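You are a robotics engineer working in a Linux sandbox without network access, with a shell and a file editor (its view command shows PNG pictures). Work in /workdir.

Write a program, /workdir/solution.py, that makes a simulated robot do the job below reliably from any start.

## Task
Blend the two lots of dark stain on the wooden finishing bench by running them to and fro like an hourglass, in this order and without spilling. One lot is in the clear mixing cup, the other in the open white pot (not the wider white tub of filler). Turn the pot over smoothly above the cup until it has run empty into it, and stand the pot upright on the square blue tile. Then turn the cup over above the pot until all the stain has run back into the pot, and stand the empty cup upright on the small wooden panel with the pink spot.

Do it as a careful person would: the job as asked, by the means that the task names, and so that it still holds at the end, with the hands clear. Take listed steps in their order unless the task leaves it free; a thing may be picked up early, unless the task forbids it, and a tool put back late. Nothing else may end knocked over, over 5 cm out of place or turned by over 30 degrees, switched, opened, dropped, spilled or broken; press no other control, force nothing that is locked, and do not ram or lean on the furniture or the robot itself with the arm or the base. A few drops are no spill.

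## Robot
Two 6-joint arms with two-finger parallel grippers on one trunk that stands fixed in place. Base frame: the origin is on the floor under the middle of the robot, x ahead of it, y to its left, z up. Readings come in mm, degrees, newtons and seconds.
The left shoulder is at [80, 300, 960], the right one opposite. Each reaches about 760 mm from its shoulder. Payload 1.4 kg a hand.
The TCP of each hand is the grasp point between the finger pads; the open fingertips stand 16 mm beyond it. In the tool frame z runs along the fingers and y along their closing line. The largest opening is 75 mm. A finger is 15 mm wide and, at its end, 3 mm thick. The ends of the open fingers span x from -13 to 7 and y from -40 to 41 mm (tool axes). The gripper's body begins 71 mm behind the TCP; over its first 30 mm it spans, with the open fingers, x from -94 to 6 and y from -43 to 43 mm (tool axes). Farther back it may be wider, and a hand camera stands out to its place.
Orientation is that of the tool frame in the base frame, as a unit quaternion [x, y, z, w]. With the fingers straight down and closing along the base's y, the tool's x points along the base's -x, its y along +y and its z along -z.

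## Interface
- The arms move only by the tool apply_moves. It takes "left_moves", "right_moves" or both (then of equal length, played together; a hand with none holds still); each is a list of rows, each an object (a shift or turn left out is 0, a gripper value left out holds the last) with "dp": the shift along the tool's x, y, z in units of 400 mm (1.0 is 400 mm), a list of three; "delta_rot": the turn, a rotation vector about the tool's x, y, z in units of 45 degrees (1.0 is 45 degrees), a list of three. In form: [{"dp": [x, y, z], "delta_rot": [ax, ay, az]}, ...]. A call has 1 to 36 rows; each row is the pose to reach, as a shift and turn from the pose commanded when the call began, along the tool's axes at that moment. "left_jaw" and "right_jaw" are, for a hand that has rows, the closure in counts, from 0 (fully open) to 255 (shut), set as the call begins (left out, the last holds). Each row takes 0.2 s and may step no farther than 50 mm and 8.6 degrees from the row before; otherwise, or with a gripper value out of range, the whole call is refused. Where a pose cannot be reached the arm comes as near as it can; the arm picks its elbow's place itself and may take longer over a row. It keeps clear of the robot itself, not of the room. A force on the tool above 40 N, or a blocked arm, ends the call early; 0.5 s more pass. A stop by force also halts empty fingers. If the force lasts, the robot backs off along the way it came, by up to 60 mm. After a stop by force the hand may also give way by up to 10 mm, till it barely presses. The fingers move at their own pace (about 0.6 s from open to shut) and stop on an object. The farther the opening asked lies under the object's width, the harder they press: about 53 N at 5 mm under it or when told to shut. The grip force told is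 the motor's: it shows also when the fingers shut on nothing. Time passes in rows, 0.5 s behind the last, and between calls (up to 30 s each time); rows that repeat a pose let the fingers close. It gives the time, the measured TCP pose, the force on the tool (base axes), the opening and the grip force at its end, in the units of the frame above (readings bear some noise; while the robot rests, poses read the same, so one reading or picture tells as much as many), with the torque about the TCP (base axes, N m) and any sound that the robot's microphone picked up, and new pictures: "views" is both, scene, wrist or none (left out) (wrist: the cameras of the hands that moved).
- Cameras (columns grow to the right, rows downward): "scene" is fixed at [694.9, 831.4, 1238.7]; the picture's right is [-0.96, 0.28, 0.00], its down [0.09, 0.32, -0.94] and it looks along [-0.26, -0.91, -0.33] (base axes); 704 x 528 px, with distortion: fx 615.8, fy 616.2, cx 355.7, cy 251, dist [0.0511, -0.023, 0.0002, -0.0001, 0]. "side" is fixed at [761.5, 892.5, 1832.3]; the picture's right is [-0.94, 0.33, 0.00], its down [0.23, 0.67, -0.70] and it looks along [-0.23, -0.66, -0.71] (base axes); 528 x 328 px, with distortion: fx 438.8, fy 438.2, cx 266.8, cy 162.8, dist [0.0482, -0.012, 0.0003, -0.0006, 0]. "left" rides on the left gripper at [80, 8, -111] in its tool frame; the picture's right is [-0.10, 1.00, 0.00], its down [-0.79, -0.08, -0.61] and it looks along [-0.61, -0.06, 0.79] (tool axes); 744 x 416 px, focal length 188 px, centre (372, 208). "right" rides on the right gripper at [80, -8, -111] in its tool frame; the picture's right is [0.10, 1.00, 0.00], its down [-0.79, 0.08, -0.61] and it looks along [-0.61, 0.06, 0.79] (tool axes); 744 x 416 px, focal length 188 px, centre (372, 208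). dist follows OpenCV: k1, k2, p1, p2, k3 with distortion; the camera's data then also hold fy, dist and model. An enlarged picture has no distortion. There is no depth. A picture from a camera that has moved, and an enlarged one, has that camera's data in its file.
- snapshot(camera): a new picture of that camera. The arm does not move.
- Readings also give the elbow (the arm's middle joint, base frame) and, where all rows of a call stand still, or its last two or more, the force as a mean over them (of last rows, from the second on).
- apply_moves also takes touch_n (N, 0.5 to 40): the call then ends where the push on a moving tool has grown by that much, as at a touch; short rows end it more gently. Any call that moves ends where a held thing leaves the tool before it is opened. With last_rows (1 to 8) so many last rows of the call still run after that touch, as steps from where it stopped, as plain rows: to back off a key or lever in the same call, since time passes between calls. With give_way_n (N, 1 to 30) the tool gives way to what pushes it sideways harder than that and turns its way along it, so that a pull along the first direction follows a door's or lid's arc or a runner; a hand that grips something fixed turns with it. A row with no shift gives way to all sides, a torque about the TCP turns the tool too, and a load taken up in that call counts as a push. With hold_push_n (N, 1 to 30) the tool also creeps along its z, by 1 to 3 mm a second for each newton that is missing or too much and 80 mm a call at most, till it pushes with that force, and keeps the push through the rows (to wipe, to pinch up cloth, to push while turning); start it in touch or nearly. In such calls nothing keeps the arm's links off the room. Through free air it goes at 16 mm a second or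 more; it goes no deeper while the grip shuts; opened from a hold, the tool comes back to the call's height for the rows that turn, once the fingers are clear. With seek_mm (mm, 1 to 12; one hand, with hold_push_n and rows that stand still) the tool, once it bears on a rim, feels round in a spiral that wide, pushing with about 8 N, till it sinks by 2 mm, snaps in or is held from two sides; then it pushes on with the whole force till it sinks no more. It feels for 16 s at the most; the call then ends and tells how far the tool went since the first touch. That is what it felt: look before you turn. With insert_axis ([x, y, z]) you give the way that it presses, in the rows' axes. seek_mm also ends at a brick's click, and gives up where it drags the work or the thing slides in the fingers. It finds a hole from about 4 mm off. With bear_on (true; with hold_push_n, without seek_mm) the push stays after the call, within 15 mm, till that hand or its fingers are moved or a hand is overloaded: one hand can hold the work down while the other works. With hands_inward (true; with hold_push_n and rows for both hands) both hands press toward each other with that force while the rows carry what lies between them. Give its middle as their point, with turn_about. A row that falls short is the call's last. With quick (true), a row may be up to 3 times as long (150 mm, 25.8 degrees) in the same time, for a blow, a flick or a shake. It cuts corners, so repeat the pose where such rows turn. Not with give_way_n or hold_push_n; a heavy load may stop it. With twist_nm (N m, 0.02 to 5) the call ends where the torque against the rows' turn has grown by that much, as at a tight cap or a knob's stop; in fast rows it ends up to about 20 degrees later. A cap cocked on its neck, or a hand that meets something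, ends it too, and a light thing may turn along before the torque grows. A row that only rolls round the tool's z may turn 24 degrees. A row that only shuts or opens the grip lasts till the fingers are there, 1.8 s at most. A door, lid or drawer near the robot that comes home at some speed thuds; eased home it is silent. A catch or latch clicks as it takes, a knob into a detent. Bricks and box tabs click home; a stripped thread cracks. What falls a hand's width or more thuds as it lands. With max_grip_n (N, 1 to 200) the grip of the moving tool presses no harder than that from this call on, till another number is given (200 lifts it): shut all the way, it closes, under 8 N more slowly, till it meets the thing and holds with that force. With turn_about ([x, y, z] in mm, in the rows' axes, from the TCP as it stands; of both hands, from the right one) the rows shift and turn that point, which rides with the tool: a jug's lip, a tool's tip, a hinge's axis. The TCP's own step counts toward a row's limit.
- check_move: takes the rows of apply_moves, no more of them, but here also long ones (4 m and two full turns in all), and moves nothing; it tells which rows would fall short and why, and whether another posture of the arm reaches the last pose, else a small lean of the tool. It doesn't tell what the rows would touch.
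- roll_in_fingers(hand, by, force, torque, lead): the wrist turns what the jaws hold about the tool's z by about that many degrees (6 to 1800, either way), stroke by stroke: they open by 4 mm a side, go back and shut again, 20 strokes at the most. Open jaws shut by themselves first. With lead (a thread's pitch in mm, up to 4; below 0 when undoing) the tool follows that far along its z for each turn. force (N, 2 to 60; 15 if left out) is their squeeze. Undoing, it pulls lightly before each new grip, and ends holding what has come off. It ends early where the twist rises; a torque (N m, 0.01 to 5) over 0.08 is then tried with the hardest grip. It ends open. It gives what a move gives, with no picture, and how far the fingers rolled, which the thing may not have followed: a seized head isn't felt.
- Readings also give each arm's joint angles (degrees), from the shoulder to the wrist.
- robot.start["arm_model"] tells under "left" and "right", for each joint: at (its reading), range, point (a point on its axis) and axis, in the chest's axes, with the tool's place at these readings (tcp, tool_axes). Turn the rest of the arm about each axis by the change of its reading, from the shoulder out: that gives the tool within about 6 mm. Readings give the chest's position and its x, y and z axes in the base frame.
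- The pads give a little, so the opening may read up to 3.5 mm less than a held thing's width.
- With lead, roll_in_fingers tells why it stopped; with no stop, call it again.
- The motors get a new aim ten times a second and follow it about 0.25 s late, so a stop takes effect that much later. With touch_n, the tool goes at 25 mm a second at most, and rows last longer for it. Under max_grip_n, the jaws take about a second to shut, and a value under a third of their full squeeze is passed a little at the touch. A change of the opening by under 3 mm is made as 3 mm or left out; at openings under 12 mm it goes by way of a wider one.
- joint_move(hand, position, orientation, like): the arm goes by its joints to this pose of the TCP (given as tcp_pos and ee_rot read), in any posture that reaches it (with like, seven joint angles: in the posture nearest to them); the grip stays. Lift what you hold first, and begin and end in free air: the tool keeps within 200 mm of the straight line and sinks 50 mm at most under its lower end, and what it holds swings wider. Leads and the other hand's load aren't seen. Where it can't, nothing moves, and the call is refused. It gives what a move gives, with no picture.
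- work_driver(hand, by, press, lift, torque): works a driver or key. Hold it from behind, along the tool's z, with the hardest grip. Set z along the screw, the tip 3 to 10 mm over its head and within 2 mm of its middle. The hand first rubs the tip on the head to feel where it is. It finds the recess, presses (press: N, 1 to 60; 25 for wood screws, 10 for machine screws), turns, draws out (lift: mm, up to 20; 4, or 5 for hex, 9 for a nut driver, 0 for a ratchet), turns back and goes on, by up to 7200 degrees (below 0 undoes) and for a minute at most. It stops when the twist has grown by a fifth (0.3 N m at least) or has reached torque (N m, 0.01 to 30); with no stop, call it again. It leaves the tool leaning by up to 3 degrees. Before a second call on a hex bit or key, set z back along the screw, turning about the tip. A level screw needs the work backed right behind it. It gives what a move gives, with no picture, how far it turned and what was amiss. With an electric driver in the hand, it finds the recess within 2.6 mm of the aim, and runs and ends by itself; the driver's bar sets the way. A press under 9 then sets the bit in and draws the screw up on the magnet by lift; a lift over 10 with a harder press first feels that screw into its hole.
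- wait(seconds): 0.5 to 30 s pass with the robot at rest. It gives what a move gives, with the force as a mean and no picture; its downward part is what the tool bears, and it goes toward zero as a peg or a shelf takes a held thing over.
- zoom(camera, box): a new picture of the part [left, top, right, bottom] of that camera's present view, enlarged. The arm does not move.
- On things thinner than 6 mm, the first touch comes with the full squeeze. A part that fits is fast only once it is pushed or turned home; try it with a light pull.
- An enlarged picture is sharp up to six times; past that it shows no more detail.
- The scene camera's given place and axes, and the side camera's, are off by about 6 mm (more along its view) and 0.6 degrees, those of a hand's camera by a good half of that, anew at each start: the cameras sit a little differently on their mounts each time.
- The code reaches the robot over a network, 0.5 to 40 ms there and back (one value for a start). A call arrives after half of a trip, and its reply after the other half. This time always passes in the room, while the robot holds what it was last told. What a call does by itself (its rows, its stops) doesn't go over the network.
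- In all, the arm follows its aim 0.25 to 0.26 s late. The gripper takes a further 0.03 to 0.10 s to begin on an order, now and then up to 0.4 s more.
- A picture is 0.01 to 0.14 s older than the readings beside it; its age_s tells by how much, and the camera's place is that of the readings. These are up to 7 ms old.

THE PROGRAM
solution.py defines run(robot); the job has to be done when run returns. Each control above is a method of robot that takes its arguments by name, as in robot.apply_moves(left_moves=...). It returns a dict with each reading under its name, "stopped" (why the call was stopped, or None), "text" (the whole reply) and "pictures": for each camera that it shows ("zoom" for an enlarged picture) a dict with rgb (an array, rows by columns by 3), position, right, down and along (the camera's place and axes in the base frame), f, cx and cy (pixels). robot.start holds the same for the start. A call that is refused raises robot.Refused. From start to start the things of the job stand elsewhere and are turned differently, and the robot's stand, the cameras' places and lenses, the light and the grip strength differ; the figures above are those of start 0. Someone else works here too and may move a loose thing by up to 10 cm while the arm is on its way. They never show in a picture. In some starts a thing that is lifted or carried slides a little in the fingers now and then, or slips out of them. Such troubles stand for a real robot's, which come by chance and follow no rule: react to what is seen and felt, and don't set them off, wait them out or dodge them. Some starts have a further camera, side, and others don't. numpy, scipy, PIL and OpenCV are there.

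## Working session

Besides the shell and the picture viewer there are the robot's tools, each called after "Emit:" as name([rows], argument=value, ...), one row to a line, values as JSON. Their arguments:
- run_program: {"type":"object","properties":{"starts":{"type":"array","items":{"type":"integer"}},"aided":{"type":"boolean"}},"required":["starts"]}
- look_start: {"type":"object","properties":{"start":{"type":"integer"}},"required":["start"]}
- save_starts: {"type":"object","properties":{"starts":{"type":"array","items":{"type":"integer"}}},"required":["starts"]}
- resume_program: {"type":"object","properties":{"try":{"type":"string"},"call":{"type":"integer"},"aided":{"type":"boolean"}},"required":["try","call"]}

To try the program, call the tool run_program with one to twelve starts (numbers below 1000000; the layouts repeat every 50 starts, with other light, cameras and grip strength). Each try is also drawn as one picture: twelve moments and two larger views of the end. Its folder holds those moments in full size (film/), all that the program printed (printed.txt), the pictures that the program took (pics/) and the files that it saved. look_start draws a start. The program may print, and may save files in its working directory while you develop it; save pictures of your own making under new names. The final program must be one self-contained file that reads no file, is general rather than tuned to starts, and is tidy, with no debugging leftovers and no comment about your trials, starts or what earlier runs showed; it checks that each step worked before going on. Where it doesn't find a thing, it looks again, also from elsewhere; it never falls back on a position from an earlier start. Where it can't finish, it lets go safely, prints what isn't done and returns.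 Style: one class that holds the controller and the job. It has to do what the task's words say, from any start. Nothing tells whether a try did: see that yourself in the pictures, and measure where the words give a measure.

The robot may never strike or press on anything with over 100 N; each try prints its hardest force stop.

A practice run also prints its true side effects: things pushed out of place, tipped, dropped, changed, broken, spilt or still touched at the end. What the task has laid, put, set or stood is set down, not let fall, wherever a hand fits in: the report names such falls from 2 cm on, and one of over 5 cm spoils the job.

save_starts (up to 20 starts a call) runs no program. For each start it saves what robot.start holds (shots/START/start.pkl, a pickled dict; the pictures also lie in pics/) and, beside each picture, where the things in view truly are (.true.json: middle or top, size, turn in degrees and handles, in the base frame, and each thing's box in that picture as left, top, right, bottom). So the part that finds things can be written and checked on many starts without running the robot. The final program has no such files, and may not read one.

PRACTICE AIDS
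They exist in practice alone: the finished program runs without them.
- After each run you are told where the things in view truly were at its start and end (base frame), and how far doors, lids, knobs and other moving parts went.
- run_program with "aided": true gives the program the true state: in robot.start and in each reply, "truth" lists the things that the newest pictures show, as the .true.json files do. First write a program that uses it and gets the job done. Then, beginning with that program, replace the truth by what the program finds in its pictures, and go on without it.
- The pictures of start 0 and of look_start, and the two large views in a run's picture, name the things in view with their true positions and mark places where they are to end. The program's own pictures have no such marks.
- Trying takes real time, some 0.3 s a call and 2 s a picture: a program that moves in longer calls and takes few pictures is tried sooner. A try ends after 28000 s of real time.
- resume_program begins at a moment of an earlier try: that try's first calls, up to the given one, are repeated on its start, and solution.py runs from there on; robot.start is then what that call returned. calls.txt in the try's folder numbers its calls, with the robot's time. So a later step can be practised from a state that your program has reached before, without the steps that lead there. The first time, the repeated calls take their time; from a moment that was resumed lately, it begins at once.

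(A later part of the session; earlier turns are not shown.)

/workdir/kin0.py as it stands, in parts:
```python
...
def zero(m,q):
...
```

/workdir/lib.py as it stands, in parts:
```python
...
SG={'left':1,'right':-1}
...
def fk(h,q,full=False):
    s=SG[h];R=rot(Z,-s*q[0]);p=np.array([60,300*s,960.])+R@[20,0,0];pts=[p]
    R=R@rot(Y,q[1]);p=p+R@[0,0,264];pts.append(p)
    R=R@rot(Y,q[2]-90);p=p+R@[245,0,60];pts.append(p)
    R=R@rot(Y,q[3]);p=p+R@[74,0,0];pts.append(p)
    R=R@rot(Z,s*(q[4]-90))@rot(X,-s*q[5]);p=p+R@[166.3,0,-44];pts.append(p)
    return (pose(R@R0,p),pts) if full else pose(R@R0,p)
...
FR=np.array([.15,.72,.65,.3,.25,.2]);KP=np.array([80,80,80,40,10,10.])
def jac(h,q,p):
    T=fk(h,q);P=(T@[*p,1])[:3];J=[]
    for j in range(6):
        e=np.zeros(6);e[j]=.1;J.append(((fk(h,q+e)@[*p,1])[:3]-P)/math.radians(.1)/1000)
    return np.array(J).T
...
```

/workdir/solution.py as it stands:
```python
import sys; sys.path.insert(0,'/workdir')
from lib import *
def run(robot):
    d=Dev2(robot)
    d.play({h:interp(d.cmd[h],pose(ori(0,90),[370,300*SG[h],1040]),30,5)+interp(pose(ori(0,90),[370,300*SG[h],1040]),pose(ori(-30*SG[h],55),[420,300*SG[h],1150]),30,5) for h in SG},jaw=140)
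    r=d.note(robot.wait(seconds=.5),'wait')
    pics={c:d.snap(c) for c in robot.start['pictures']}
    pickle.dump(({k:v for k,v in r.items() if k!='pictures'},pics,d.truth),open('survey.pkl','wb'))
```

```bash
cd /workdir && cat > an5.py <<'E'
from lib import *
import glob
np.set_printoptions(precision=2,suppress=True,linewidth=170)
for f in sorted(glob.glob('runs/008_*/rec.pkl')):
    R=pickle.load(open(f,'rb'))
    for h in SG:
        r=[x for x in R if x[0]==h];b=np.array([x[2] for x in r]);u=np.array([FR*x[2]-x[3]-x[4] for x in r]);o=[]
        for j in range(6):
            m=np.abs(b[:,j])>.99;A=np.c_[b[m,j],np.ones(m.sum())];s=np.linalg.lstsq(A,u[m,j],rcond=None)[0];o.append((*s,(u[m,j]-A@s).std()))
        o=np.array(o);print(f[9:-8].ljust(8),h[0],'fr',o[:,0],'bias',o[:,1],'res',o[:,2])
for x in pickle.load(open('runs/007_start3/rec.pkl','rb')):
    h,q,b,sag,e=x;print(h[0],q.round(0),b.round(0),'g',-sag-e,'unit',np.degrees(jac(h,q,np.array([40,0,25.]))[2]/KP))
E
python3 an5.py | cut -c1-210 | head -90
```

```text
start0   l fr [0.2  0.53 0.57 0.56 0.32 0.16] bias [ 0.07  0.   -0.01 -0.13  0.09  0.07] res [0.07 0.17 0.28 0.2  0.12 0.1 ]
start0   r fr [0.41 0.67 0.5  0.64 0.39 0.22] bias [ 0.11  0.06 -0.14 -0.17 -0.   -0.02] res [0.35 0.12 0.17 0.35 0.12 0.08]
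start1   l fr [0.21 0.54 0.42 0.43 0.2  0.23] bias [ 0.14  0.11 -0.2   0.03  0.11 -0.06] res [0.17 0.18 0.49 0.31 0.18 0.09]
start1   r fr [0.24 0.53 0.41 0.4  0.32 0.25] bias [-0.02 -0.05  0.12 -0.28  0.02 -0.  ] res [0.1  0.37 0.83 0.35 0.22 0.18]
start12  l fr [0.18 0.64 0.53 0.4  0.29 0.19] bias [-0.05  0.13 -0.38  0.09 -0.14 -0.02] res [0.08 0.11 0.29 0.2  0.1  0.06]
start12  r fr [0.23 0.48 0.08 0.47 0.46 0.33] bias [-0.11 -0.14 -0.08 -0.09 -0.22 -0.09] res [0.07 0.16 0.41 0.16 0.12 0.07]
start13  l fr [0.2  0.61 0.48 0.49 0.3  0.19] bias [-0.03  0.29 -0.29 -0.26 -0.03  0.01] res [0.16 0.37 0.56 0.38 0.11 0.06]
start13  r fr [ 0.57  0.54  0.2   0.34 -0.11  0.18] bias [ 0.28 -0.36  0.6  -0.59 -0.4  -0.19] res [0.71 0.24 0.12 0.19 0.81 0.14]
start17  l fr [0.19 0.83 0.69 0.6  0.26 0.35] bias [ 0.11  0.14  0.   -0.14  0.14  0.15] res [0.09 0.17 0.5  0.33 0.24 0.12]
start17  r fr [0.32 0.47 0.43 0.44 0.25 0.28] bias [ 0.01 -0.04 -0.07 -0.11 -0.01 -0.1 ] res [0.06 0.15 0.31 0.1  0.08 0.08]
start2   l fr [0.21 0.32 0.22 0.3  0.32 0.21] bias [-0.19  0.05 -0.17  0.2  -0.11 -0.11] res [0.18 0.29 0.38 0.27 0.09 0.07]
start2   r fr [0.62 0.74 0.79 0.5  0.25 0.34] bias [ 0.38 -0.23  0.27 -0.32  0.05 -0.04] res [1.02 0.38 0.49 0.37 0.05 0.1 ]
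start28  l fr [0.19 0.56 0.6  0.33 0.44 0.24] bias [ 0.01  0.12 -0.29  0.21 -0.03 -0.14] res [0.13 0.3  0.5  0.36 0.07 0.17]
start28  r fr [0.26 0.45 0.44 0.37 0.35 0.15] bias [ 0.   -0.21  0.35 -0.27  0.03  0.21] res [0.06 0.31 0.53 0.17 0.14 0.17]
start29  l fr [0.21 0.7  0.59 0.49 0.24 0.2 ] bias [ 0.06 -0.12  0.12 -0.11  0.12  0.03] res [0.14 0.12 0.26 0.2  0.09 0.06]
start29  r fr [0.16 0.67 0.75 0.74 0.51 0.25] bias [ 0.01  0.12  0.07 -0.43 -0.1  -0.04] res [0.11 0.22 0.43 0.21 0.09 0.16]
start4   l fr [0.14 0.71 0.57 0.5  0.17 0.08] bias [-0.   -0.03  0.09 -0.26  0.06  0.1 ] res [0.09 0.2  0.37 0.2  0.05 0.03]
start4   r fr [0.45 0.78 0.77 0.8  0.19 0.19] bias [ 0.26  0.13 -0.16 -0.33  0.02 -0.08] res [0.9  0.33 0.43 0.44 0.07 0.22]
start5   l fr [0.23 0.54 0.45 0.39 0.21 0.27] bias [-0.03 -0.07 -0.05 -0.06 -0.05  0.02] res [0.08 0.1  0.28 0.23 0.12 0.16]
start5   r fr [0.25 0.66 0.72 0.63 0.23 0.2 ] bias [-0.18 -0.03  0.13 -0.15 -0.22 -0.14] res [0.12 0.16 0.34 0.27 0.18 0.17]
start7   l fr [0.27 0.66 0.65 0.52 0.3  0.34] bias [ 0.18  0.16 -0.36  0.09  0.17  0.03] res [0.04 0.13 0.34 0.23 0.24 0.05]
start7   r fr [0.09 0.35 0.45 0.38 0.11 0.12] bias [ 0.    0.02  0.01 -0.07  0.02 -0.1 ] res [0.16 0.18 0.3  0.19 0.2  0.2 ]
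start8   l fr [0.17 0.49 0.44 0.63 0.39 0.28] bias [ 0.06 -0.06  0.09 -0.32  0.14  0.  ] res [0.09 0.17 0.16 0.14 0.09 0.19]
start8   r fr [0.93 0.44 0.55 0.61 0.26 0.38] bias [ 0.58 -0.24  0.3  -0.48 -0.18 -0.17] res [1.47 0.22 0.38 0.28 0.28 0.4 ]
l [-0. 21. 75. 84. 90. -0.] [ 1. -1. -1.  1.  1.  1.] g [ 0.2   0.09  0.05 -0.03  0.23  0.08] unit [ 0.   -0.19 -0.12  0.12  0.    0.  ]
l [ 8.  3. 76. 71. 89. -2.] [ 1. -1.  1. -1. -0. -1.] g [ 0.09 -0.03 -0.58 -0.29  0.32 -0.15] unit [ 0.   -0.22 -0.21 -0.09 -0.    0.  ]
r [ 0. 21. 75. 84. 90.  0.] [ 1. -1. -1.  1.  1.  1.] g [-0.06  0.48 -0.21  0.07 -0.    0.05] unit [ 0.   -0.19 -0.12  0.12  0.    0.  ]
r [ 8.  3. 76. 71. 89. -2.] [ 1. -1.  1. -1. -0. -1.] g [ 0.04  0.06 -0.08 -0.2   0.07 -0.  ] unit [ 0.   -0.22 -0.21 -0.09 -0.    0.  ]
r [ 22.   1. 111.   3.  89.   1.] [ 1.  1.  1. -1.  1. -1.] g [-0.   -0.37 -0.09 -0.28 -0.22  0.08] unit [ 0.   -0.33 -0.33 -0.29 -0.01  0.01]
r [22. 24. 97. -6. 89.  1.] [ 1.  1. -1. -1. -1. -0.] g [ 0.11 -0.22  0.13 -0.31  0.12  0.17] unit [ 0.   -0.4  -0.32 -0.29 -0.01  0.01]
r [ 22.  30.  98. -12.  89.   1.] [ 1.  1.  1. -1.  0.  1.] g [-0.03  0.33 -0.5  -0.1  -0.   -0.04] unit [ 0.   -0.41 -0.31 -0.29 -0.01  0.01]
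r [22. 26. 89. -0. 89.  1.] [ 0. -1. -1.  1. -1.  0.] g [ 0.13 -0.69 -0.48 -1.22  0.15  0.49] unit [ 0.   -0.41 -0.32 -0.29 -0.01  0.01]
r [23. 32. 78.  5. 89.  1.] [ 1.  1. -1.  1.  1.  1.] g [-0.03 -0.53 -0.35 -1.46 -0.47  0.22] unit [ 0.   -0.43 -0.33 -0.29 -0.01  0.01]
r [ 23.  39.  58.  17.  82. -23.] [ 1.  1. -1.  1. -1. -1.] g [ 0.01 -0.61 -0.33 -1.31 -0.15  0.06] unit [ 0.   -0.45 -0.33 -0.31  0.02 -0.15]
r [ 30.  41.  55.  18.  89. -20.] [ 1.  1. -1.  1.  1.  1.] g [-0.05 -0.55 -0.63 -1.01 -0.18  0.32] unit [ 0.   -0.46 -0.33 -0.3   0.06 -0.15]
r [ 34.  39.  64.   8.  96. -31.] [ 1. -1.  1. -1.  1. -1.] g [ 0.09 -0.76 -0.6  -1.84  0.17 -0.21] unit [ 0.   -0.46 -0.33 -0.31  0.13 -0.24]
r [ 37.  39.  70.   0. 102. -42.] [ 1. -1.  1. -1.  1. -1.] g [ 0.18 -0.99 -0.15 -2.34  0.39 -0.36] unit [ 0.   -0.45 -0.33 -0.31  0.17 -0.33]
r [ 40.  38.  74.  -8. 108. -53.] [ 1. -1.  1. -1.  1. -1.] g [ 0.05 -0.84 -0.48 -2.42  0.2  -0.65] unit [ 0.   -0.45 -0.33 -0.31  0.18 -0.4 ]
r [ 43.  39.  80. -19. 113. -66.] [ 1.  1.  1. -1.  1. -1.] g [-0.02 -0.49 -0.67 -2.25  0.28 -0.59] unit [ 0.   -0.44 -0.33 -0.3   0.14 -0.45]
r [ 46.  41.  83. -30. 117. -79.] [ 1.  1.  1. -1.  1. -1.] g [ 0.13 -0.44 -0.72 -1.78  0.44 -0.69] unit [ 0.   -0.44 -0.32 -0.3   0.07 -0.47]
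r [ 48.  43.  86. -41. 118. -93.] [ 1.  1.  1. -1.  1. -1.] g [-0.01 -0.55 -0.08 -1.26 -0.18 -0.41] unit [ 0.   -0.44 -0.31 -0.29 -0.02 -0.48]
r [  50.   47.   88.  -53.  118. -108.] [ 1.  1.  1. -1. -1. -1.] g [ 0.03 -0.1  -0.55 -1.26 -0.06 -0.57] unit [ 0.   -0.44 -0.3  -0.29 -0.12 -0.46]
r [  51.   52.   89.  -64.  116. -121.] [ 1.  1.  1. -1. -1. -1.] g [ 0.24  1.66 -0.54 -4.7  -0.78 -5.56] unit [ 0.   -0.44 -0.29 -0.29 -0.19 -0.43]
r [ 30.  41.  55.  18.  89. -20.] [-1.  1. -1.  1. -1.  1.] g [ 1.46 -2.19  2.85 -2.71  2.9  -2.96] unit [ 0.   -0.46 -0.33 -0.3   0.06 -0.15]
r [ 23.  39.  58.  17.  82. -23.] [-1. -1.  1. -1. -1. -1.] g [ 1.69 -2.61  1.46 -1.97  3.23 -2.9 ] unit [ 0.   -0.45 -0.33 -0.31  0.02 -0.15]
r [23. 32. 78.  5. 89.  1.] [-1. -1.  1. -1.  1.  1.] g [ 1.23 -2.32  1.08 -2.44  3.   -2.52] unit [ 0.   -0.43 -0.33 -0.29 -0.01  0.01]
r [  7.   8. 111.  -4.  89.   1.] [-1. -1.  1. -1. -1. -1.] g [ 1.45 -3.07  0.95 -2.2   2.6  -2.17] unit [ 0.   -0.35 -0.32 -0.29 -0.01  0.01]
r [  7.  11. 117. -13.  89.   1.] [ 1.  1.  1. -1.  1. -1.] g [ 1.12 -2.54  0.91 -2.28  2.43 -1.87] unit [ 0.   -0.35 -0.31 -0.29 -0.01  0.01]
r [  7.  12. 118. -15.  89.   1.] [ 1.  1.  1. -1.  1. -1.] g [ 0.82 -1.96  0.99 -0.93  2.   -2.08] unit [ 0.   -0.35 -0.31 -0.29 -0.01  0.01]
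r [  7.  13. 119. -16.  89.   1.] [ 1.  1.  1. -1.  1. -1.] g [ 0.86 -1.57  1.22 -0.88  2.25 -2.07] unit [ 0.   -0.35 -0.31 -0.29 -0.01  0.01]
r [  7.  13. 119. -18.  89.   1.] [ 1.  1.  1. -1.  1. -1.] g [ 0.9  -1.37  1.28 -0.02  2.24 -2.44] unit [ 0.   -0.35 -0.3  -0.29 -0.01  0.01]
r [  7.  14. 120. -19.  89.   1.] [ 1.  1.  1. -1.  1. -1.] g [ 0.9  -0.87  1.33  0.09  2.42 -2.3 ] unit [ 0.   -0.35 -0.3  -0.29 -0.01  0.01]
r [  7.   6. 116.  -7.  89.   1.] [ 1. -1. -1.  1.  1. -1.] g [ 1.09 -2.54  1.6  -1.89  2.24 -2.28] unit [ 0.   -0.34 -0.32 -0.29 -0.01  0.01]
r [  7. -18. 125.   8.  89.   1.] [ 1. -1.  1.  1.  1. -1.] g [ 2.18 -2.92  1.47 -1.42  3.33 -1.57] unit [ 0.   -0.27 -0.33 -0.29 -0.01  0.01]
r [ 8.  3. 76. 71. 89. -2.] [ 1.  1. -1.  1. -0. -1.] g [ 3.29 -3.71  2.23 -1.43  4.78  1.5 ] unit [ 0.   -0.22 -0.21 -0.09 -0.    0.  ]
r [ 44.  13. 100.   2.  93.  -4.] [ 1.  1. -1. -1. -1. -1.] g [ 2.2  -0.33  1.2  -1.98  4.29 -3.25] unit [ 0.   -0.37 -0.32 -0.29  0.04 -0.04]
r [43. 36. 80. -2. 93. -5.] [-0.  1. -1.  0. -0. -1.] g [ 1.38  0.17  0.92 -1.77  3.22 -3.24] unit [ 0.   -0.43 -0.32 -0.29  0.04 -0.04]
r [43. 42. 80. -7. 93. -5.] [ 1.  1. -1. -1.  1. -1.] g [ 0.79  0.56  0.65 -1.62  2.93 -3.17] unit [ 0.   -0.45 -0.32 -0.29  0.04 -0.04]
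r [43. 39. 71.  5. 93. -5.] [ 1. -1. -1.  1.  1. -1.] g [ 1.15 -1.01  1.09 -3.33  2.72 -2.92] unit [ 0.   -0.45 -0.33 -0.29  0.04 -0.04]
r [ 32.   7. 112.  -4.  93.  -4.] [-1. -1.  1. -1. -1. -1.] g [ 1.84 -1.51  0.8  -3.57  3.57 -3.14] unit [ 0.   -0.35 -0.32 -0.29  0.04 -0.04]
r [ 30.  12.  98.   4. 101.  24.] [-1.  1. -1.  1.  1.  1.] g [ 1.98 -1.85  0.9  -3.28  3.76 -2.61] unit [ 0.   -0.37 -0.33 -0.31  0.01  0.15]
r [21. 13. 98.  3. 93. 21.] [-1.  1. -1. -1. -1. -1.] g [ 1.97 -2.54  0.91 -3.47  3.42 -2.75] unit [ 0.   -0.37 -0.33 -0.3  -0.05  0.15]
r [ 17.  12. 101.  -2.  85.  31.] [-1. -1.  1. -1. -1.  1.] g [ 1.84 -2.81  0.76 -3.18  2.92 -2.34] unit [ 0.   -0.37 -0.33 -0.31 -0.12  0.24]
r [ 12.  12. 105.  -9.  77.  41.] [-1. -1.  1. -1. -1.  1.] g [ 1.68 -2.89  0.75 -2.83  2.6  -2.38] unit [ 0.   -0.37 -0.33 -0.31 -0.17  0.33]
r [  8.  12. 109. -17.  70.  53.] [-1.  1.  1. -1. -1.  1.] g [ 1.38 -3.26  0.63 -1.86  2.18 -2.41] unit [ 0.   -0.36 -0.32 -0.3  -0.19  0.4 ]
r [  4.  14. 113. -27.  65.  65.] [-1.  1.  1. -1. -1.  1.] g [ 0.91 -3.    0.34 -0.78  1.3  -2.62] unit [ 0.   -0.36 -0.31 -0.29 -0.15  0.45]
r [  0.  17. 117. -39.  60.  79.] [-1.  1.  1. -1. -1.  1.] g [ 0.92 -3.17  0.47 -0.3   1.31 -2.89] unit [ 0.   -0.35 -0.3  -0.28 -0.08  0.47]
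r [ -2.  21. 120. -52.  58.  93.] [-1.  1.  1. -1. -1.  1.] g [ 0.67 -3.16  0.39  0.1   1.03 -3.29] unit [ 0.   -0.35 -0.28 -0.27  0.03  0.48]
r [ -4.  26. 122. -66.  58. 108.] [-1.  1.  1. -1.  1.  1.] g [ 0.36 -2.94  0.19 -0.31  0.27 -2.75] unit [ 0.   -0.35 -0.26 -0.27  0.13  0.46]
r [ -5.  33. 123. -79.  60. 122.] [-1.  1.  1. -1.  1.  1.] g [-0.31  1.16  0.66 -8.41  1.6   7.71] unit [ 0.   -0.35 -0.25 -0.27  0.21  0.42]
r [21. 13. 98.  3. 93. 21.] [ 1.  1. -1.  1.  1. -1.] g [-1.36 -4.16  3.55 -4.48 -1.84  3.08] unit [ 0.   -0.37 -0.33 -0.3  -0.05  0.15]
r [ 30.  12.  98.   4. 101.  24.] [ 1. -1.  1.  1.  1.  1.] g [-1.19 -4.15  2.15 -3.94 -1.26  2.72] unit [ 0.   -0.37 -0.33 -0.31  0.01  0.15]
r [ 32.   7. 112.  -4.  93.  -4.] [ 1. -1.  1. -1. -1. -1.] g [-0.9  -3.56  2.1  -4.54 -1.53  2.29] unit [ 0.   -0.35 -0.32 -0.29  0.04 -0.04]
r [36. 27. 90. -2. 93. -4.] [ 1.  1. -1.  1. -1. -0.] g [-0.57 -3.76  1.47 -3.25 -0.84  2.04] unit [ 0.   -0.41 -0.32 -0.29  0.04 -0.04]
r [ 36.  30.  95. -10.  93.  -4.] [-1.  1.  1. -1. -1.  1.] g [-0.31 -2.03  1.27 -1.87 -0.68  2.27] unit [ 0.   -0.41 -0.31 -0.29  0.04 -0.04]
r [ 36.  31.  96. -12.  93.  -4.] [-1.  1.  1. -1. -1.  1.] g [-0.36 -1.32  1.14 -0.56 -1.03  2.4 ] unit [ 0.   -0.41 -0.31 -0.29  0.04 -0.04]
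r [ 36.  31.  97. -13.  93.  -4.] [-1.  1.  1. -1. -1.  1.] g [-0.32 -0.83  1.01 -0.23 -0.81  2.79] unit [ 0.   -0.41 -0.31 -0.29  0.04 -0.04]
r [ 36.  32.  97. -14.  93.  -4.] [-1.  1.  1. -1. -1.  1.] g [-0.27 -0.73  1.08  0.73 -0.77  2.85] unit [ 0.   -0.41 -0.31 -0.29  0.04 -0.04]
r [ 36.  32.  98. -15.  93.  -4.] [-1.  1.  1. -1. -1.  1.] g [-0.27 -0.4   1.33  0.84 -0.79  2.91] unit [ 0.   -0.41 -0.31 -0.29  0.04 -0.04]
r [36. 25. 96. -5. 93. -4.] [-1. -1. -1.  1. -1.  1.] g [-0.35 -3.54  1.63 -3.35 -0.59  2.13] unit [ 0.   -0.4  -0.32 -0.29  0.04 -0.04]
r [ 36.   2. 112.   1.  93.  -4.] [ 1. -1.  1.  1.  1.  1.] g [-0.75 -4.03  2.9  -4.26 -0.84  1.98] unit [ 0.   -0.33 -0.32 -0.29  0.04 -0.04]
r [ 8.  3. 76. 71. 89. -2.] [-1.  1. -1.  1. -1. -1.] g [-3.69 -6.47  7.82 -5.32 -4.92 -0.37] unit [ 0.   -0.22 -0.21 -0.09 -0.    0.  ]
```

```bash
cd /workdir
cat > core.py <<'E'
"""Blend two lots of stain: pot into cup, pot onto the tile, cup into pot, cup onto the panel.

Both vessels are wider than the jaws open, so they are pinched by the wall and tipped with the grip on top.
The arms are read some degrees off, so one Kalman filter follows the arms' offsets, the cameras' mounts, the
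places of the things and the seat of the held vessel, from their outlines in all cameras.
Units are mm, degrees and newtons; poses are 4 x 4 matrices in the base frame.
"""
import math

import cv2
import numpy as np
from scipy.ndimage import maximum_filter
from scipy.spatial.transform import Rotation

X, Y, Z = np.eye(3)

# The arms.
HANDS = {'left': 1, 'right': -1}
SHOULDER = {hand: np.array([60.0, 300.0 * s, 960.0]) for hand, s in HANDS.items()}
JOINT_RANGE = np.array([[-148, 173], [-88, 118], [2, 175], [-88, 88], [2, 178], [-118, 118]], float)
UPPER_ARM, FOREARM, ELBOW_STRAIGHT = 264.0, math.hypot(245, 60), math.degrees(math.atan2(60, 245))
TOOL_AHEAD = np.array([[0.0, 0, 1], [0, 1, 0], [-1, 0, 0]])
FRICTION = np.array([0.2, 0.62, 0.58, 0.5, 0.28, 0.22])  # degrees that each joint trails its command
STIFFNESS = np.array([80.0, 80, 80, 10, 10, 10])         # N m per radian
JAW_OPEN, JAW_SHUT, OPENING = 130, 255, 37.0

# The things: outline (radius at foot and top, height), the room they take, and their weight.
BENCH = 850.0
THINGS = {
    'tub': dict(foot=62.0, top=63.0, height=100.0, radius=64.0, tall=100.0),
    'can': dict(foot=32.0, top=32.0, height=40.0, radius=32.0, tall=180.0),
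    'pot': dict(foot=41.0, top=44.0, height=100.0, radius=44.0, tall=100.0, weight=1.05),
    'cup': dict(foot=34.0, top=43.0, height=90.0, radius=43.0, tall=90.0, weight=0.6),
    'tile': dict(half=50.0, height=7.0, radius=71.0, tall=7.0),
    'panel': dict(foot=22.0, top=22.0, height=0.01, radius=97.0, tall=18.0),  # known by its pink spot
}
VESSELS, GOALS = ('pot', 'cup'), ('tile', 'panel')
LOT_WEIGHT = 0.5

# The job.
GRIPS = [(side, slant) for slant in (38, 31, 25, 20, 15) for side in (1, -1)]
GRIP_DEPTH, CARRY_HEIGHT = 6.0, 62.0
SAFE_TILT, LEAST_TILT, FULL_TILT = 25.0, 112.0, 132.0
COMFORT = 0.5


def rot(axis, degrees):
    return cv2.Rodrigues(axis * math.radians(degrees))[0]


def frame(turn=np.eye(3), place=(0, 0, 0)):
    pose = np.eye(4)
    pose[:3, :3], pose[:3, 3] = turn, place
    return pose


def inverse(pose):
    return frame(pose[:3, :3].T, -pose[:3, :3].T @ pose[:3, 3])


def shifted(pose, by):
    return frame(pose[:3, :3], pose[:3, 3] + by)


def carried(pose, points):
    """Points given in a frame (or a stack of frames), in the frame's parent."""
    return points @ np.swapaxes(pose[..., :3, :3], -1, -2) + pose[..., None, :3, 3]


def nudge(step):
    """The poses for rows of [rotation vector, shift]."""
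    step = np.asarray(step, float)
    poses = np.zeros(step.shape[:-1] + (4, 4))
    poses[..., :3, :3] = Rotation.from_rotvec(np.radians(step[..., :3])).as_matrix()
    poses[..., :3, 3], poses[..., 3, 3] = step[..., 3:], 1
    return poses


def step_between(start, end):
    """[rotation vector, shift] from one pose to another, in the axes of the first."""
    change = inverse(start) @ end
    turn = np.degrees(Rotation.from_matrix(change[..., :3, :3]).as_rotvec())
    return np.concatenate([turn, change[..., :3, 3]], -1)


def line(start, end, mm, degrees, gentle=False):
    """Poses from start (left out) to end, in steps of at most the given size."""
    step = step_between(start, end)
    count = max(np.linalg.norm(step[3:]) / mm, np.linalg.norm(step[:3]) / degrees)
    count = max(1, math.ceil(count * (1.5 if gentle else 1)))
    share = np.arange(1, count + 1) / count
    if gentle:
        share = share * share * (3 - 2 * share)
    return list(start @ nudge(share[:, None] * step))


def pointing(heading, slant):
    """The tool's orientation with the fingers along a heading and slanting down."""
    return rot(Z, heading) @ rot(Y, slant) @ TOOL_AHEAD


def arm_chain(hand, q):
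    """The tool's pose, and the joints' places and axes, at these joint angles."""
    s = HANDS[hand]
    links = ((SHOULDER[hand], -s * Z, q[0]), ((20, 0, 0), Y, q[1]), ((0, 0, 264), Y, q[2] - 90),
             ((245, 0, 60), Y, q[3]), ((74, 0, 0), s * Z, q[4] - 90), ((0, 0, 0), -s * X, q[5]))
    turn, place, places, axes = np.eye(3), np.zeros(3), [], []
    for offset, axis, angle in links:
        place = place + turn @ offset
        places.append(place)
        axes.append(turn @ axis)
        turn = turn @ rot(axis, angle)
    return frame(turn @ TOOL_AHEAD, place + turn @ (166.3, 0, -44)), np.array(places), np.array(axes)


def tool_at(hand, q):
    return arm_chain(hand, q)[0]


def joints_for(hand, tool):
    """The joint angles for a pose of the tool; out of reach, those with the elbow straight."""
    s, turn = HANDS[hand], tool[:3, :3]
    wrist = tool[:3, 3] - 166.3 * turn[:, 2] - 44 * turn[:, 0] - SHOULDER[hand]
    swing = math.degrees(math.atan2(wrist[1], wrist[0]))
    rest = rot(Z, -swing) @ turn @ TOOL_AHEAD.T
    pitch, yaw = math.atan2(-rest[2, 0], rest[0, 0]), math.asin(np.clip(rest[1, 0], -1, 1))
    roll = math.atan2(-rest[1, 2], rest[1, 1])
    out, up = math.hypot(*wrist[:2]) - 20 - 74 * math.cos(pitch), wrist[2] + 74 * math.sin(pitch)
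    cosine = (out ** 2 + up ** 2 - UPPER_ARM ** 2 - FOREARM ** 2) / (2 * UPPER_ARM * FOREARM)
    bend = math.acos(max(-1.0, min(1.0, cosine)))
    lean = math.atan2(out, up) - math.atan2(FOREARM * math.sin(bend), UPPER_ARM + FOREARM * math.cos(bend))
    lean, elbow = math.degrees(lean), math.degrees(bend) + ELBOW_STRAIGHT
    return np.array([-s * swing, lean, elbow, math.degrees(pitch) - lean - elbow + 90,
                     90 + s * math.degrees(yaw), -s * math.degrees(roll)])


def block(xs, ys, zs):
    return np.array([(x, y, z) for x in xs for y in ys for z in zs], float)


def hand_parts(opening):
    """Convex parts of a hand as points in the tool frame: fingers, rail, motor, wrist and camera."""
    fingers = [np.vstack([block((low, 7), (s * opening / 2, s * (opening / 2 + thick)), (z,))
                          for z, low, thick in ((16, -9, 4), (-8, -20, 11), (-30, -40, 22), (-52, -85, 34))])
               for s in (1, -1)]
    return fingers + [block((-94, -44, 7), (-55, -28, 0, 28, 55), (-55, -78, -101)),
                      block((-132, -100), (-34, 0, 34), (-105, -140, -180)),
                      block((-78, -44, -10), (-34, 0, 34), (-101, -135, -170, -200)),
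                      block((20, 50, 75, 100), (-22, 0, 22), (-105, -138))]


def tube(start, end, radius=42.0):
    """Points round a link of the arm."""
    ball = np.vstack([np.eye(3), -np.eye(3), block((-.58, .58), (-.58, .58), (-.58, .58))]) * radius
    return (np.linspace(start, end, 2 + int(np.linalg.norm(end - start) // 70))[:, None] + ball).reshape(-1, 3)


def body(thing):
    """Points on a round thing's wall, in its own frame."""
    shape = THINGS[thing]
    angle, share = (a.ravel() for a in np.meshgrid(np.arange(20) * math.pi / 10, np.linspace(0, 1, 9)))
    radius = shape['foot'] + (shape['top'] - shape['foot']) * share
    return np.stack([radius * np.cos(angle), radius * np.sin(angle), shape['tall'] * share], 1)


def outline(thing, eye, count):
    """Points and tangents of a thing's outline seen from each eye, all in the thing's frame."""
    shape, along = THINGS[thing], (np.arange(count) + 0.5) / count
    height = shape['height']
    if 'half' in shape:
        normal = np.repeat([X, Y, -X, -Y], count, 0)
        tangent = np.cross(Z, normal)
        points = shape['half'] * (normal + 0.92 * np.tile(2 * along - 1, 4)[:, None] * tangent)
        points = points + np.where(eye @ normal.T > shape['half'], 0, height)[..., None] * Z
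        return points, np.broadcast_to(tangent, points.shape)
    flare, eye_height = (shape['top'] - shape['foot']) / height, eye[:, 2:]
    bearing = np.arctan2(eye[:, 1:2], eye[:, :1])
    near = np.arccos(np.clip((shape['foot'] + flare * eye_height) / np.hypot(eye[:, :1], eye[:, 1:2]), -1, 1))
    near_arc, far_arc = near * (2 * along - 1), math.pi + (math.pi - near) * (2 * along - 1)
    angle = bearing + np.hstack([np.where(eye_height > 0, near_arc, far_arc), near + 0 * along,
                                 np.where(eye_height > height, far_arc, near_arc), -near + 0 * along])
    z = height * np.concatenate([0 * along, along, 0 * along + 1, along[::-1]]) + 0 * angle
    cos, sin, radius = np.cos(angle), np.sin(angle), shape['foot'] + flare * z
    tangent = np.where(np.repeat([False, True, False, True], count)[:, None],
                       np.stack([flare * cos, flare * sin, 1 + 0 * z], -1), np.stack([-sin, cos, 0 * z], -1))
    return np.stack([radius * cos, radius * sin, z], -1), tangent


def pixels(view, points):
    """Where points of the camera's frame show in its picture."""
    depth = np.maximum(points[..., 2], 1.0)
    x, y = points[..., 0] / depth, points[..., 1] / depth
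    if 'dist' in view:
        k1, k2, p1, p2, k3 = view['dist']
        r2 = np.minimum(x * x + y * y, 1.0)
        gain = 1 + r2 * (k1 + r2 * (k2 + r2 * k3))
        x, y = (x * gain + 2 * p1 * x * y + p2 * (r2 + 2 * x * x),
                y * gain + 2 * p2 * x * y + p1 * (r2 + 2 * y * y))
    return np.stack([view['f'] * x + view['cx'], view.get('fy', view['f']) * y + view['cy']], -1)


def sample(image, where):
    """The image's values at pixels of any array shape; outside of it, zero."""
    flat = np.clip(where.reshape(-1, 2), -9, 9999).astype(np.float32)
    padded = np.vstack([flat, np.zeros((-len(flat) % 512, 2), np.float32)]).reshape(-1, 512, 2)
    values = cv2.remap(image, padded, None, cv2.INTER_LINEAR).reshape((-1,) + image.shape[2:])
    return values[:len(flat)].reshape(where.shape[:-1] + image.shape[2:])


def colours(rgb):
    """Warmth, brightness and greenness on a log scale, so that their steps don't depend on the light."""
    r, g, b = np.moveaxis(np.log(cv2.GaussianBlur(rgb.astype(np.float32), (0, 0), 0.8) + 10), -1, 0)
    return np.stack([r - b, (r + g + b) / 3, g - (r + b) / 2], -1)


def contrast(thing, step):
    """How well a step of colour, outside less inside, suits the edge of a thing; 1 is a clear edge."""
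    warm, bright, green = np.moveaxis(step, -1, 0)
    if thing in ('pot', 'tub'):
        return np.maximum(np.abs(warm) / 0.2, np.abs(bright) / 0.6)
    if thing == 'cup':
        return np.maximum(warm, 0) / 0.12 + np.maximum(bright, 0) / 0.5
    return green / 0.15 if thing == 'panel' else warm / 0.4
E
python3 - <<'E'
import sys; sys.path.insert(0,'/workdir')
from core import *
import lib,time
rng=np.random.default_rng(0)
for h in HANDS:
    for _ in range(3):
        q=np.array([20,20,80,10,90,0])+rng.normal(size=6)*[20,15,15,30,25,60]
        T=tool_at(h,q);print(np.abs(T-lib.fk(h,q)).max(),np.abs(joints_for(h,T)-q).max())
t=time.time()
for _ in range(1000): joints_for(h,T)
print(time.time()-t);t=time.time()
for _ in range(1000): tool_at(h,q)
print(time.time()-t)
# reachable tilt by slant, heading offset
for slant in (38,25,15):
  for side in (1,-1):
    o=[]
    for off in (-36,-24,-12,0,12,24,36):
        G=frame(pointing(0,slant),[4,side*41,94]);best=0
        for th in range(90,170,2):
            R=rot(Z,20+off)@rot(X,side*th);lip=R@[0,-side*44,100];V=frame(R,np.array([60+580*math.cos(.35),-300+580*math.sin(.35),965])-lip)
            q=joints_for('right',V@G)
            if (q>JOINT_RANGE[:,0]+4).all() and (q<JOINT_RANGE[:,1]-4).all() and q[2]>30: best=th
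            else: break
        o.append(best)
    print(slant,side,o)
E
```

```text
0.0 4.263256414560601e-14
0.0 5.684341886080802e-14
0.0 7.815970093361102e-14
0.0 6.394884621840902e-14
0.0 1.2789769243681803e-13
0.0 4.263256414560601e-14
0.016684770584106445
0.06700444221496582
38 1 [116, 112, 108, 104, 100, 96, 0]
38 -1 [0, 96, 100, 104, 108, 112, 116]
25 1 [118, 114, 110, 108, 106, 102, 98]
25 -1 [98, 102, 106, 108, 110, 114, 118]
15 1 [116, 114, 112, 110, 110, 106, 104]
15 -1 [104, 106, 110, 110, 112, 114, 116]
```

```bash
cd /workdir && python3 - <<'E'
from core import *
np.set_printoptions(precision=0,suppress=True)
for d in (500,640):
 for slant in (38,25,15):
  side=1
  for spin in (-30,-15,0,15,30):
    o=[]
    for off in (-45,-30,-15,0,15,30,45):
        G=frame(pointing(0,slant),[4,side*41,94]);best=(0,0,0)
        for th in range(90,170,2):
            R=rot(Z,20+off)@rot(X,side*th);lip=R@[0,-side*44,100];V=frame(R@rot(Z,side*spin),np.array([60+d*math.cos(.35),-300+d*math.sin(.35),965])-lip)
            q=joints_for('right',V@G)
            if (q>JOINT_RANGE[:,0]+4).all() and (q<JOINT_RANGE[:,1]-4).all() and q[2]>30: best=(th,int(arm_chain('right',q)[1][3][2]),int(q[3]))
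            else: break
        o.append('%3d/%4d/%3d'%best)
    print(d,slant,spin,'  '.join(o))
E
```

```text
500 38 -30  98/1097/-24  104/1078/-30  110/1060/-32  114/1051/-26  118/1050/ -8    0/   0/  0    0/   0/  0
500 38 -15 108/1028/-61  108/1028/-59  108/1029/-55  108/1029/-49  108/1029/-42   90/1145/ 72    0/   0/  0
500 38 0 108/ 991/-82  110/ 983/-83  108/ 987/-79  102/1003/-70   98/1010/-66    0/   0/  0    0/   0/  0
500 38 15  92/1001/-81   94/ 994/-83   94/ 990/-83   90/ 996/-80    0/   0/  0    0/   0/  0    0/   0/  0
500 38 30   0/   0/  0    0/   0/  0    0/   0/  0    0/   0/  0    0/   0/  0    0/   0/  0    0/   0/  0
500 25 -30  94/1132/ -8  106/1098/-23  112/1083/-24  120/1061/-24  126/1050/-13  110/1134/ 69    0/   0/  0
500 25 -15 108/1050/-50  110/1044/-52  110/1045/-49  112/1040/-46  114/1036/-41  116/1034/-31    0/   0/  0
500 25 0 112/ 992/-81  114/ 987/-82  112/ 992/-78  108/1000/-72  104/1007/-66   98/1018/-60    0/   0/  0
500 25 15   0/   0/  0   90/ 998/-82   90/ 996/-82   90/ 992/-82    0/   0/  0    0/   0/  0    0/   0/  0
500 25 30   0/   0/  0    0/   0/  0    0/   0/  0    0/   0/  0    0/   0/  0    0/   0/  0    0/   0/  0
500 15 -30   0/   0/  0  104/1123/-12  114/1099/-19  122/1081/-17  132/1059/-11  144/1037/  9   92/1183/ 73
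500 15 -15 104/1078/-36  108/1067/-42  112/1058/-44  114/1054/-41  118/1047/-37  122/1043/-27  120/1085/ 28
500 15 0 120/ 987/-82  116/ 997/-77  112/1006/-72  110/1010/-68  108/1012/-64  104/1017/-59  100/1016/-59
500 15 15   0/   0/  0    0/   0/  0    0/   0/  0    0/   0/  0    0/   0/  0    0/   0/  0    0/   0/  0
500 15 30   0/   0/  0    0/   0/  0    0/   0/  0    0/   0/  0    0/   0/  0    0/   0/  0    0/   0/  0
640 38 -30  98/1097/-12  104/1078/-15  108/1066/ -9    0/   0/  0    0/   0/  0    0/   0/  0    0/   0/  0
640 38 -15 108/1028/-46  108/1028/-42  108/1028/-36  108/1029/-25    0/   0/  0    0/   0/  0    0/   0/  0
640 38 0 120/ 950/-78  114/ 970/-68  108/ 988/-58  104/ 998/-48   92/1041/-16    0/   0/  0    0/   0/  0
640 38 15 108/ 950/-82  112/ 937/-83  112/ 934/-80  102/ 958/-68   92/ 978/-53    0/   0/  0    0/   0/  0
640 38 30  94/ 953/-83   94/ 951/-82   96/ 940/-83   98/ 926/-83    0/   0/  0    0/   0/  0    0/   0/  0
640 25 -30  94/1132/  3  104/1104/ -7  112/1082/ -9    0/   0/  0    0/   0/  0    0/   0/  0    0/   0/  0
640 25 -15 106/1056/-35  110/1044/-38  110/1045/-33  112/1040/-27  114/1035/-13    0/   0/  0    0/   0/  0
640 25 0 120/ 969/-71  116/ 982/-65  112/ 992/-59  108/1001/-50  106/1003/-42    0/   0/  0    0/   0/  0
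640 25 15 110/ 947/-83  114/ 939/-83  116/ 934/-81  108/ 950/-73   98/ 966/-64    0/   0/  0    0/   0/  0
640 25 30   0/   0/  0    0/   0/  0   90/ 945/-83   92/ 935/-83   92/ 925/-82    0/   0/  0    0/   0/  0
640 15 -30   0/   0/  0  104/1123/  0  112/1104/ -3  120/1085/  2    0/   0/  0    0/   0/  0    0/   0/  0
640 15 -15 104/1078/-25  108/1067/-30  112/1057/-30  114/1054/-25  118/1046/-15    0/   0/  0    0/   0/  0
640 15 0 120/ 987/-64  116/ 997/-60  114/1002/-56  110/1010/-49  108/1013/-42  106/1014/-32    0/   0/  0
640 15 15 112/ 946/-83  120/ 937/-83  116/ 946/-78  110/ 955/-73  102/ 965/-67   92/ 973/-61    0/   0/  0
640 15 30   0/   0/  0    0/   0/  0    0/   0/  0    0/   0/  0    0/   0/  0    0/   0/  0    0/   0/  0
```

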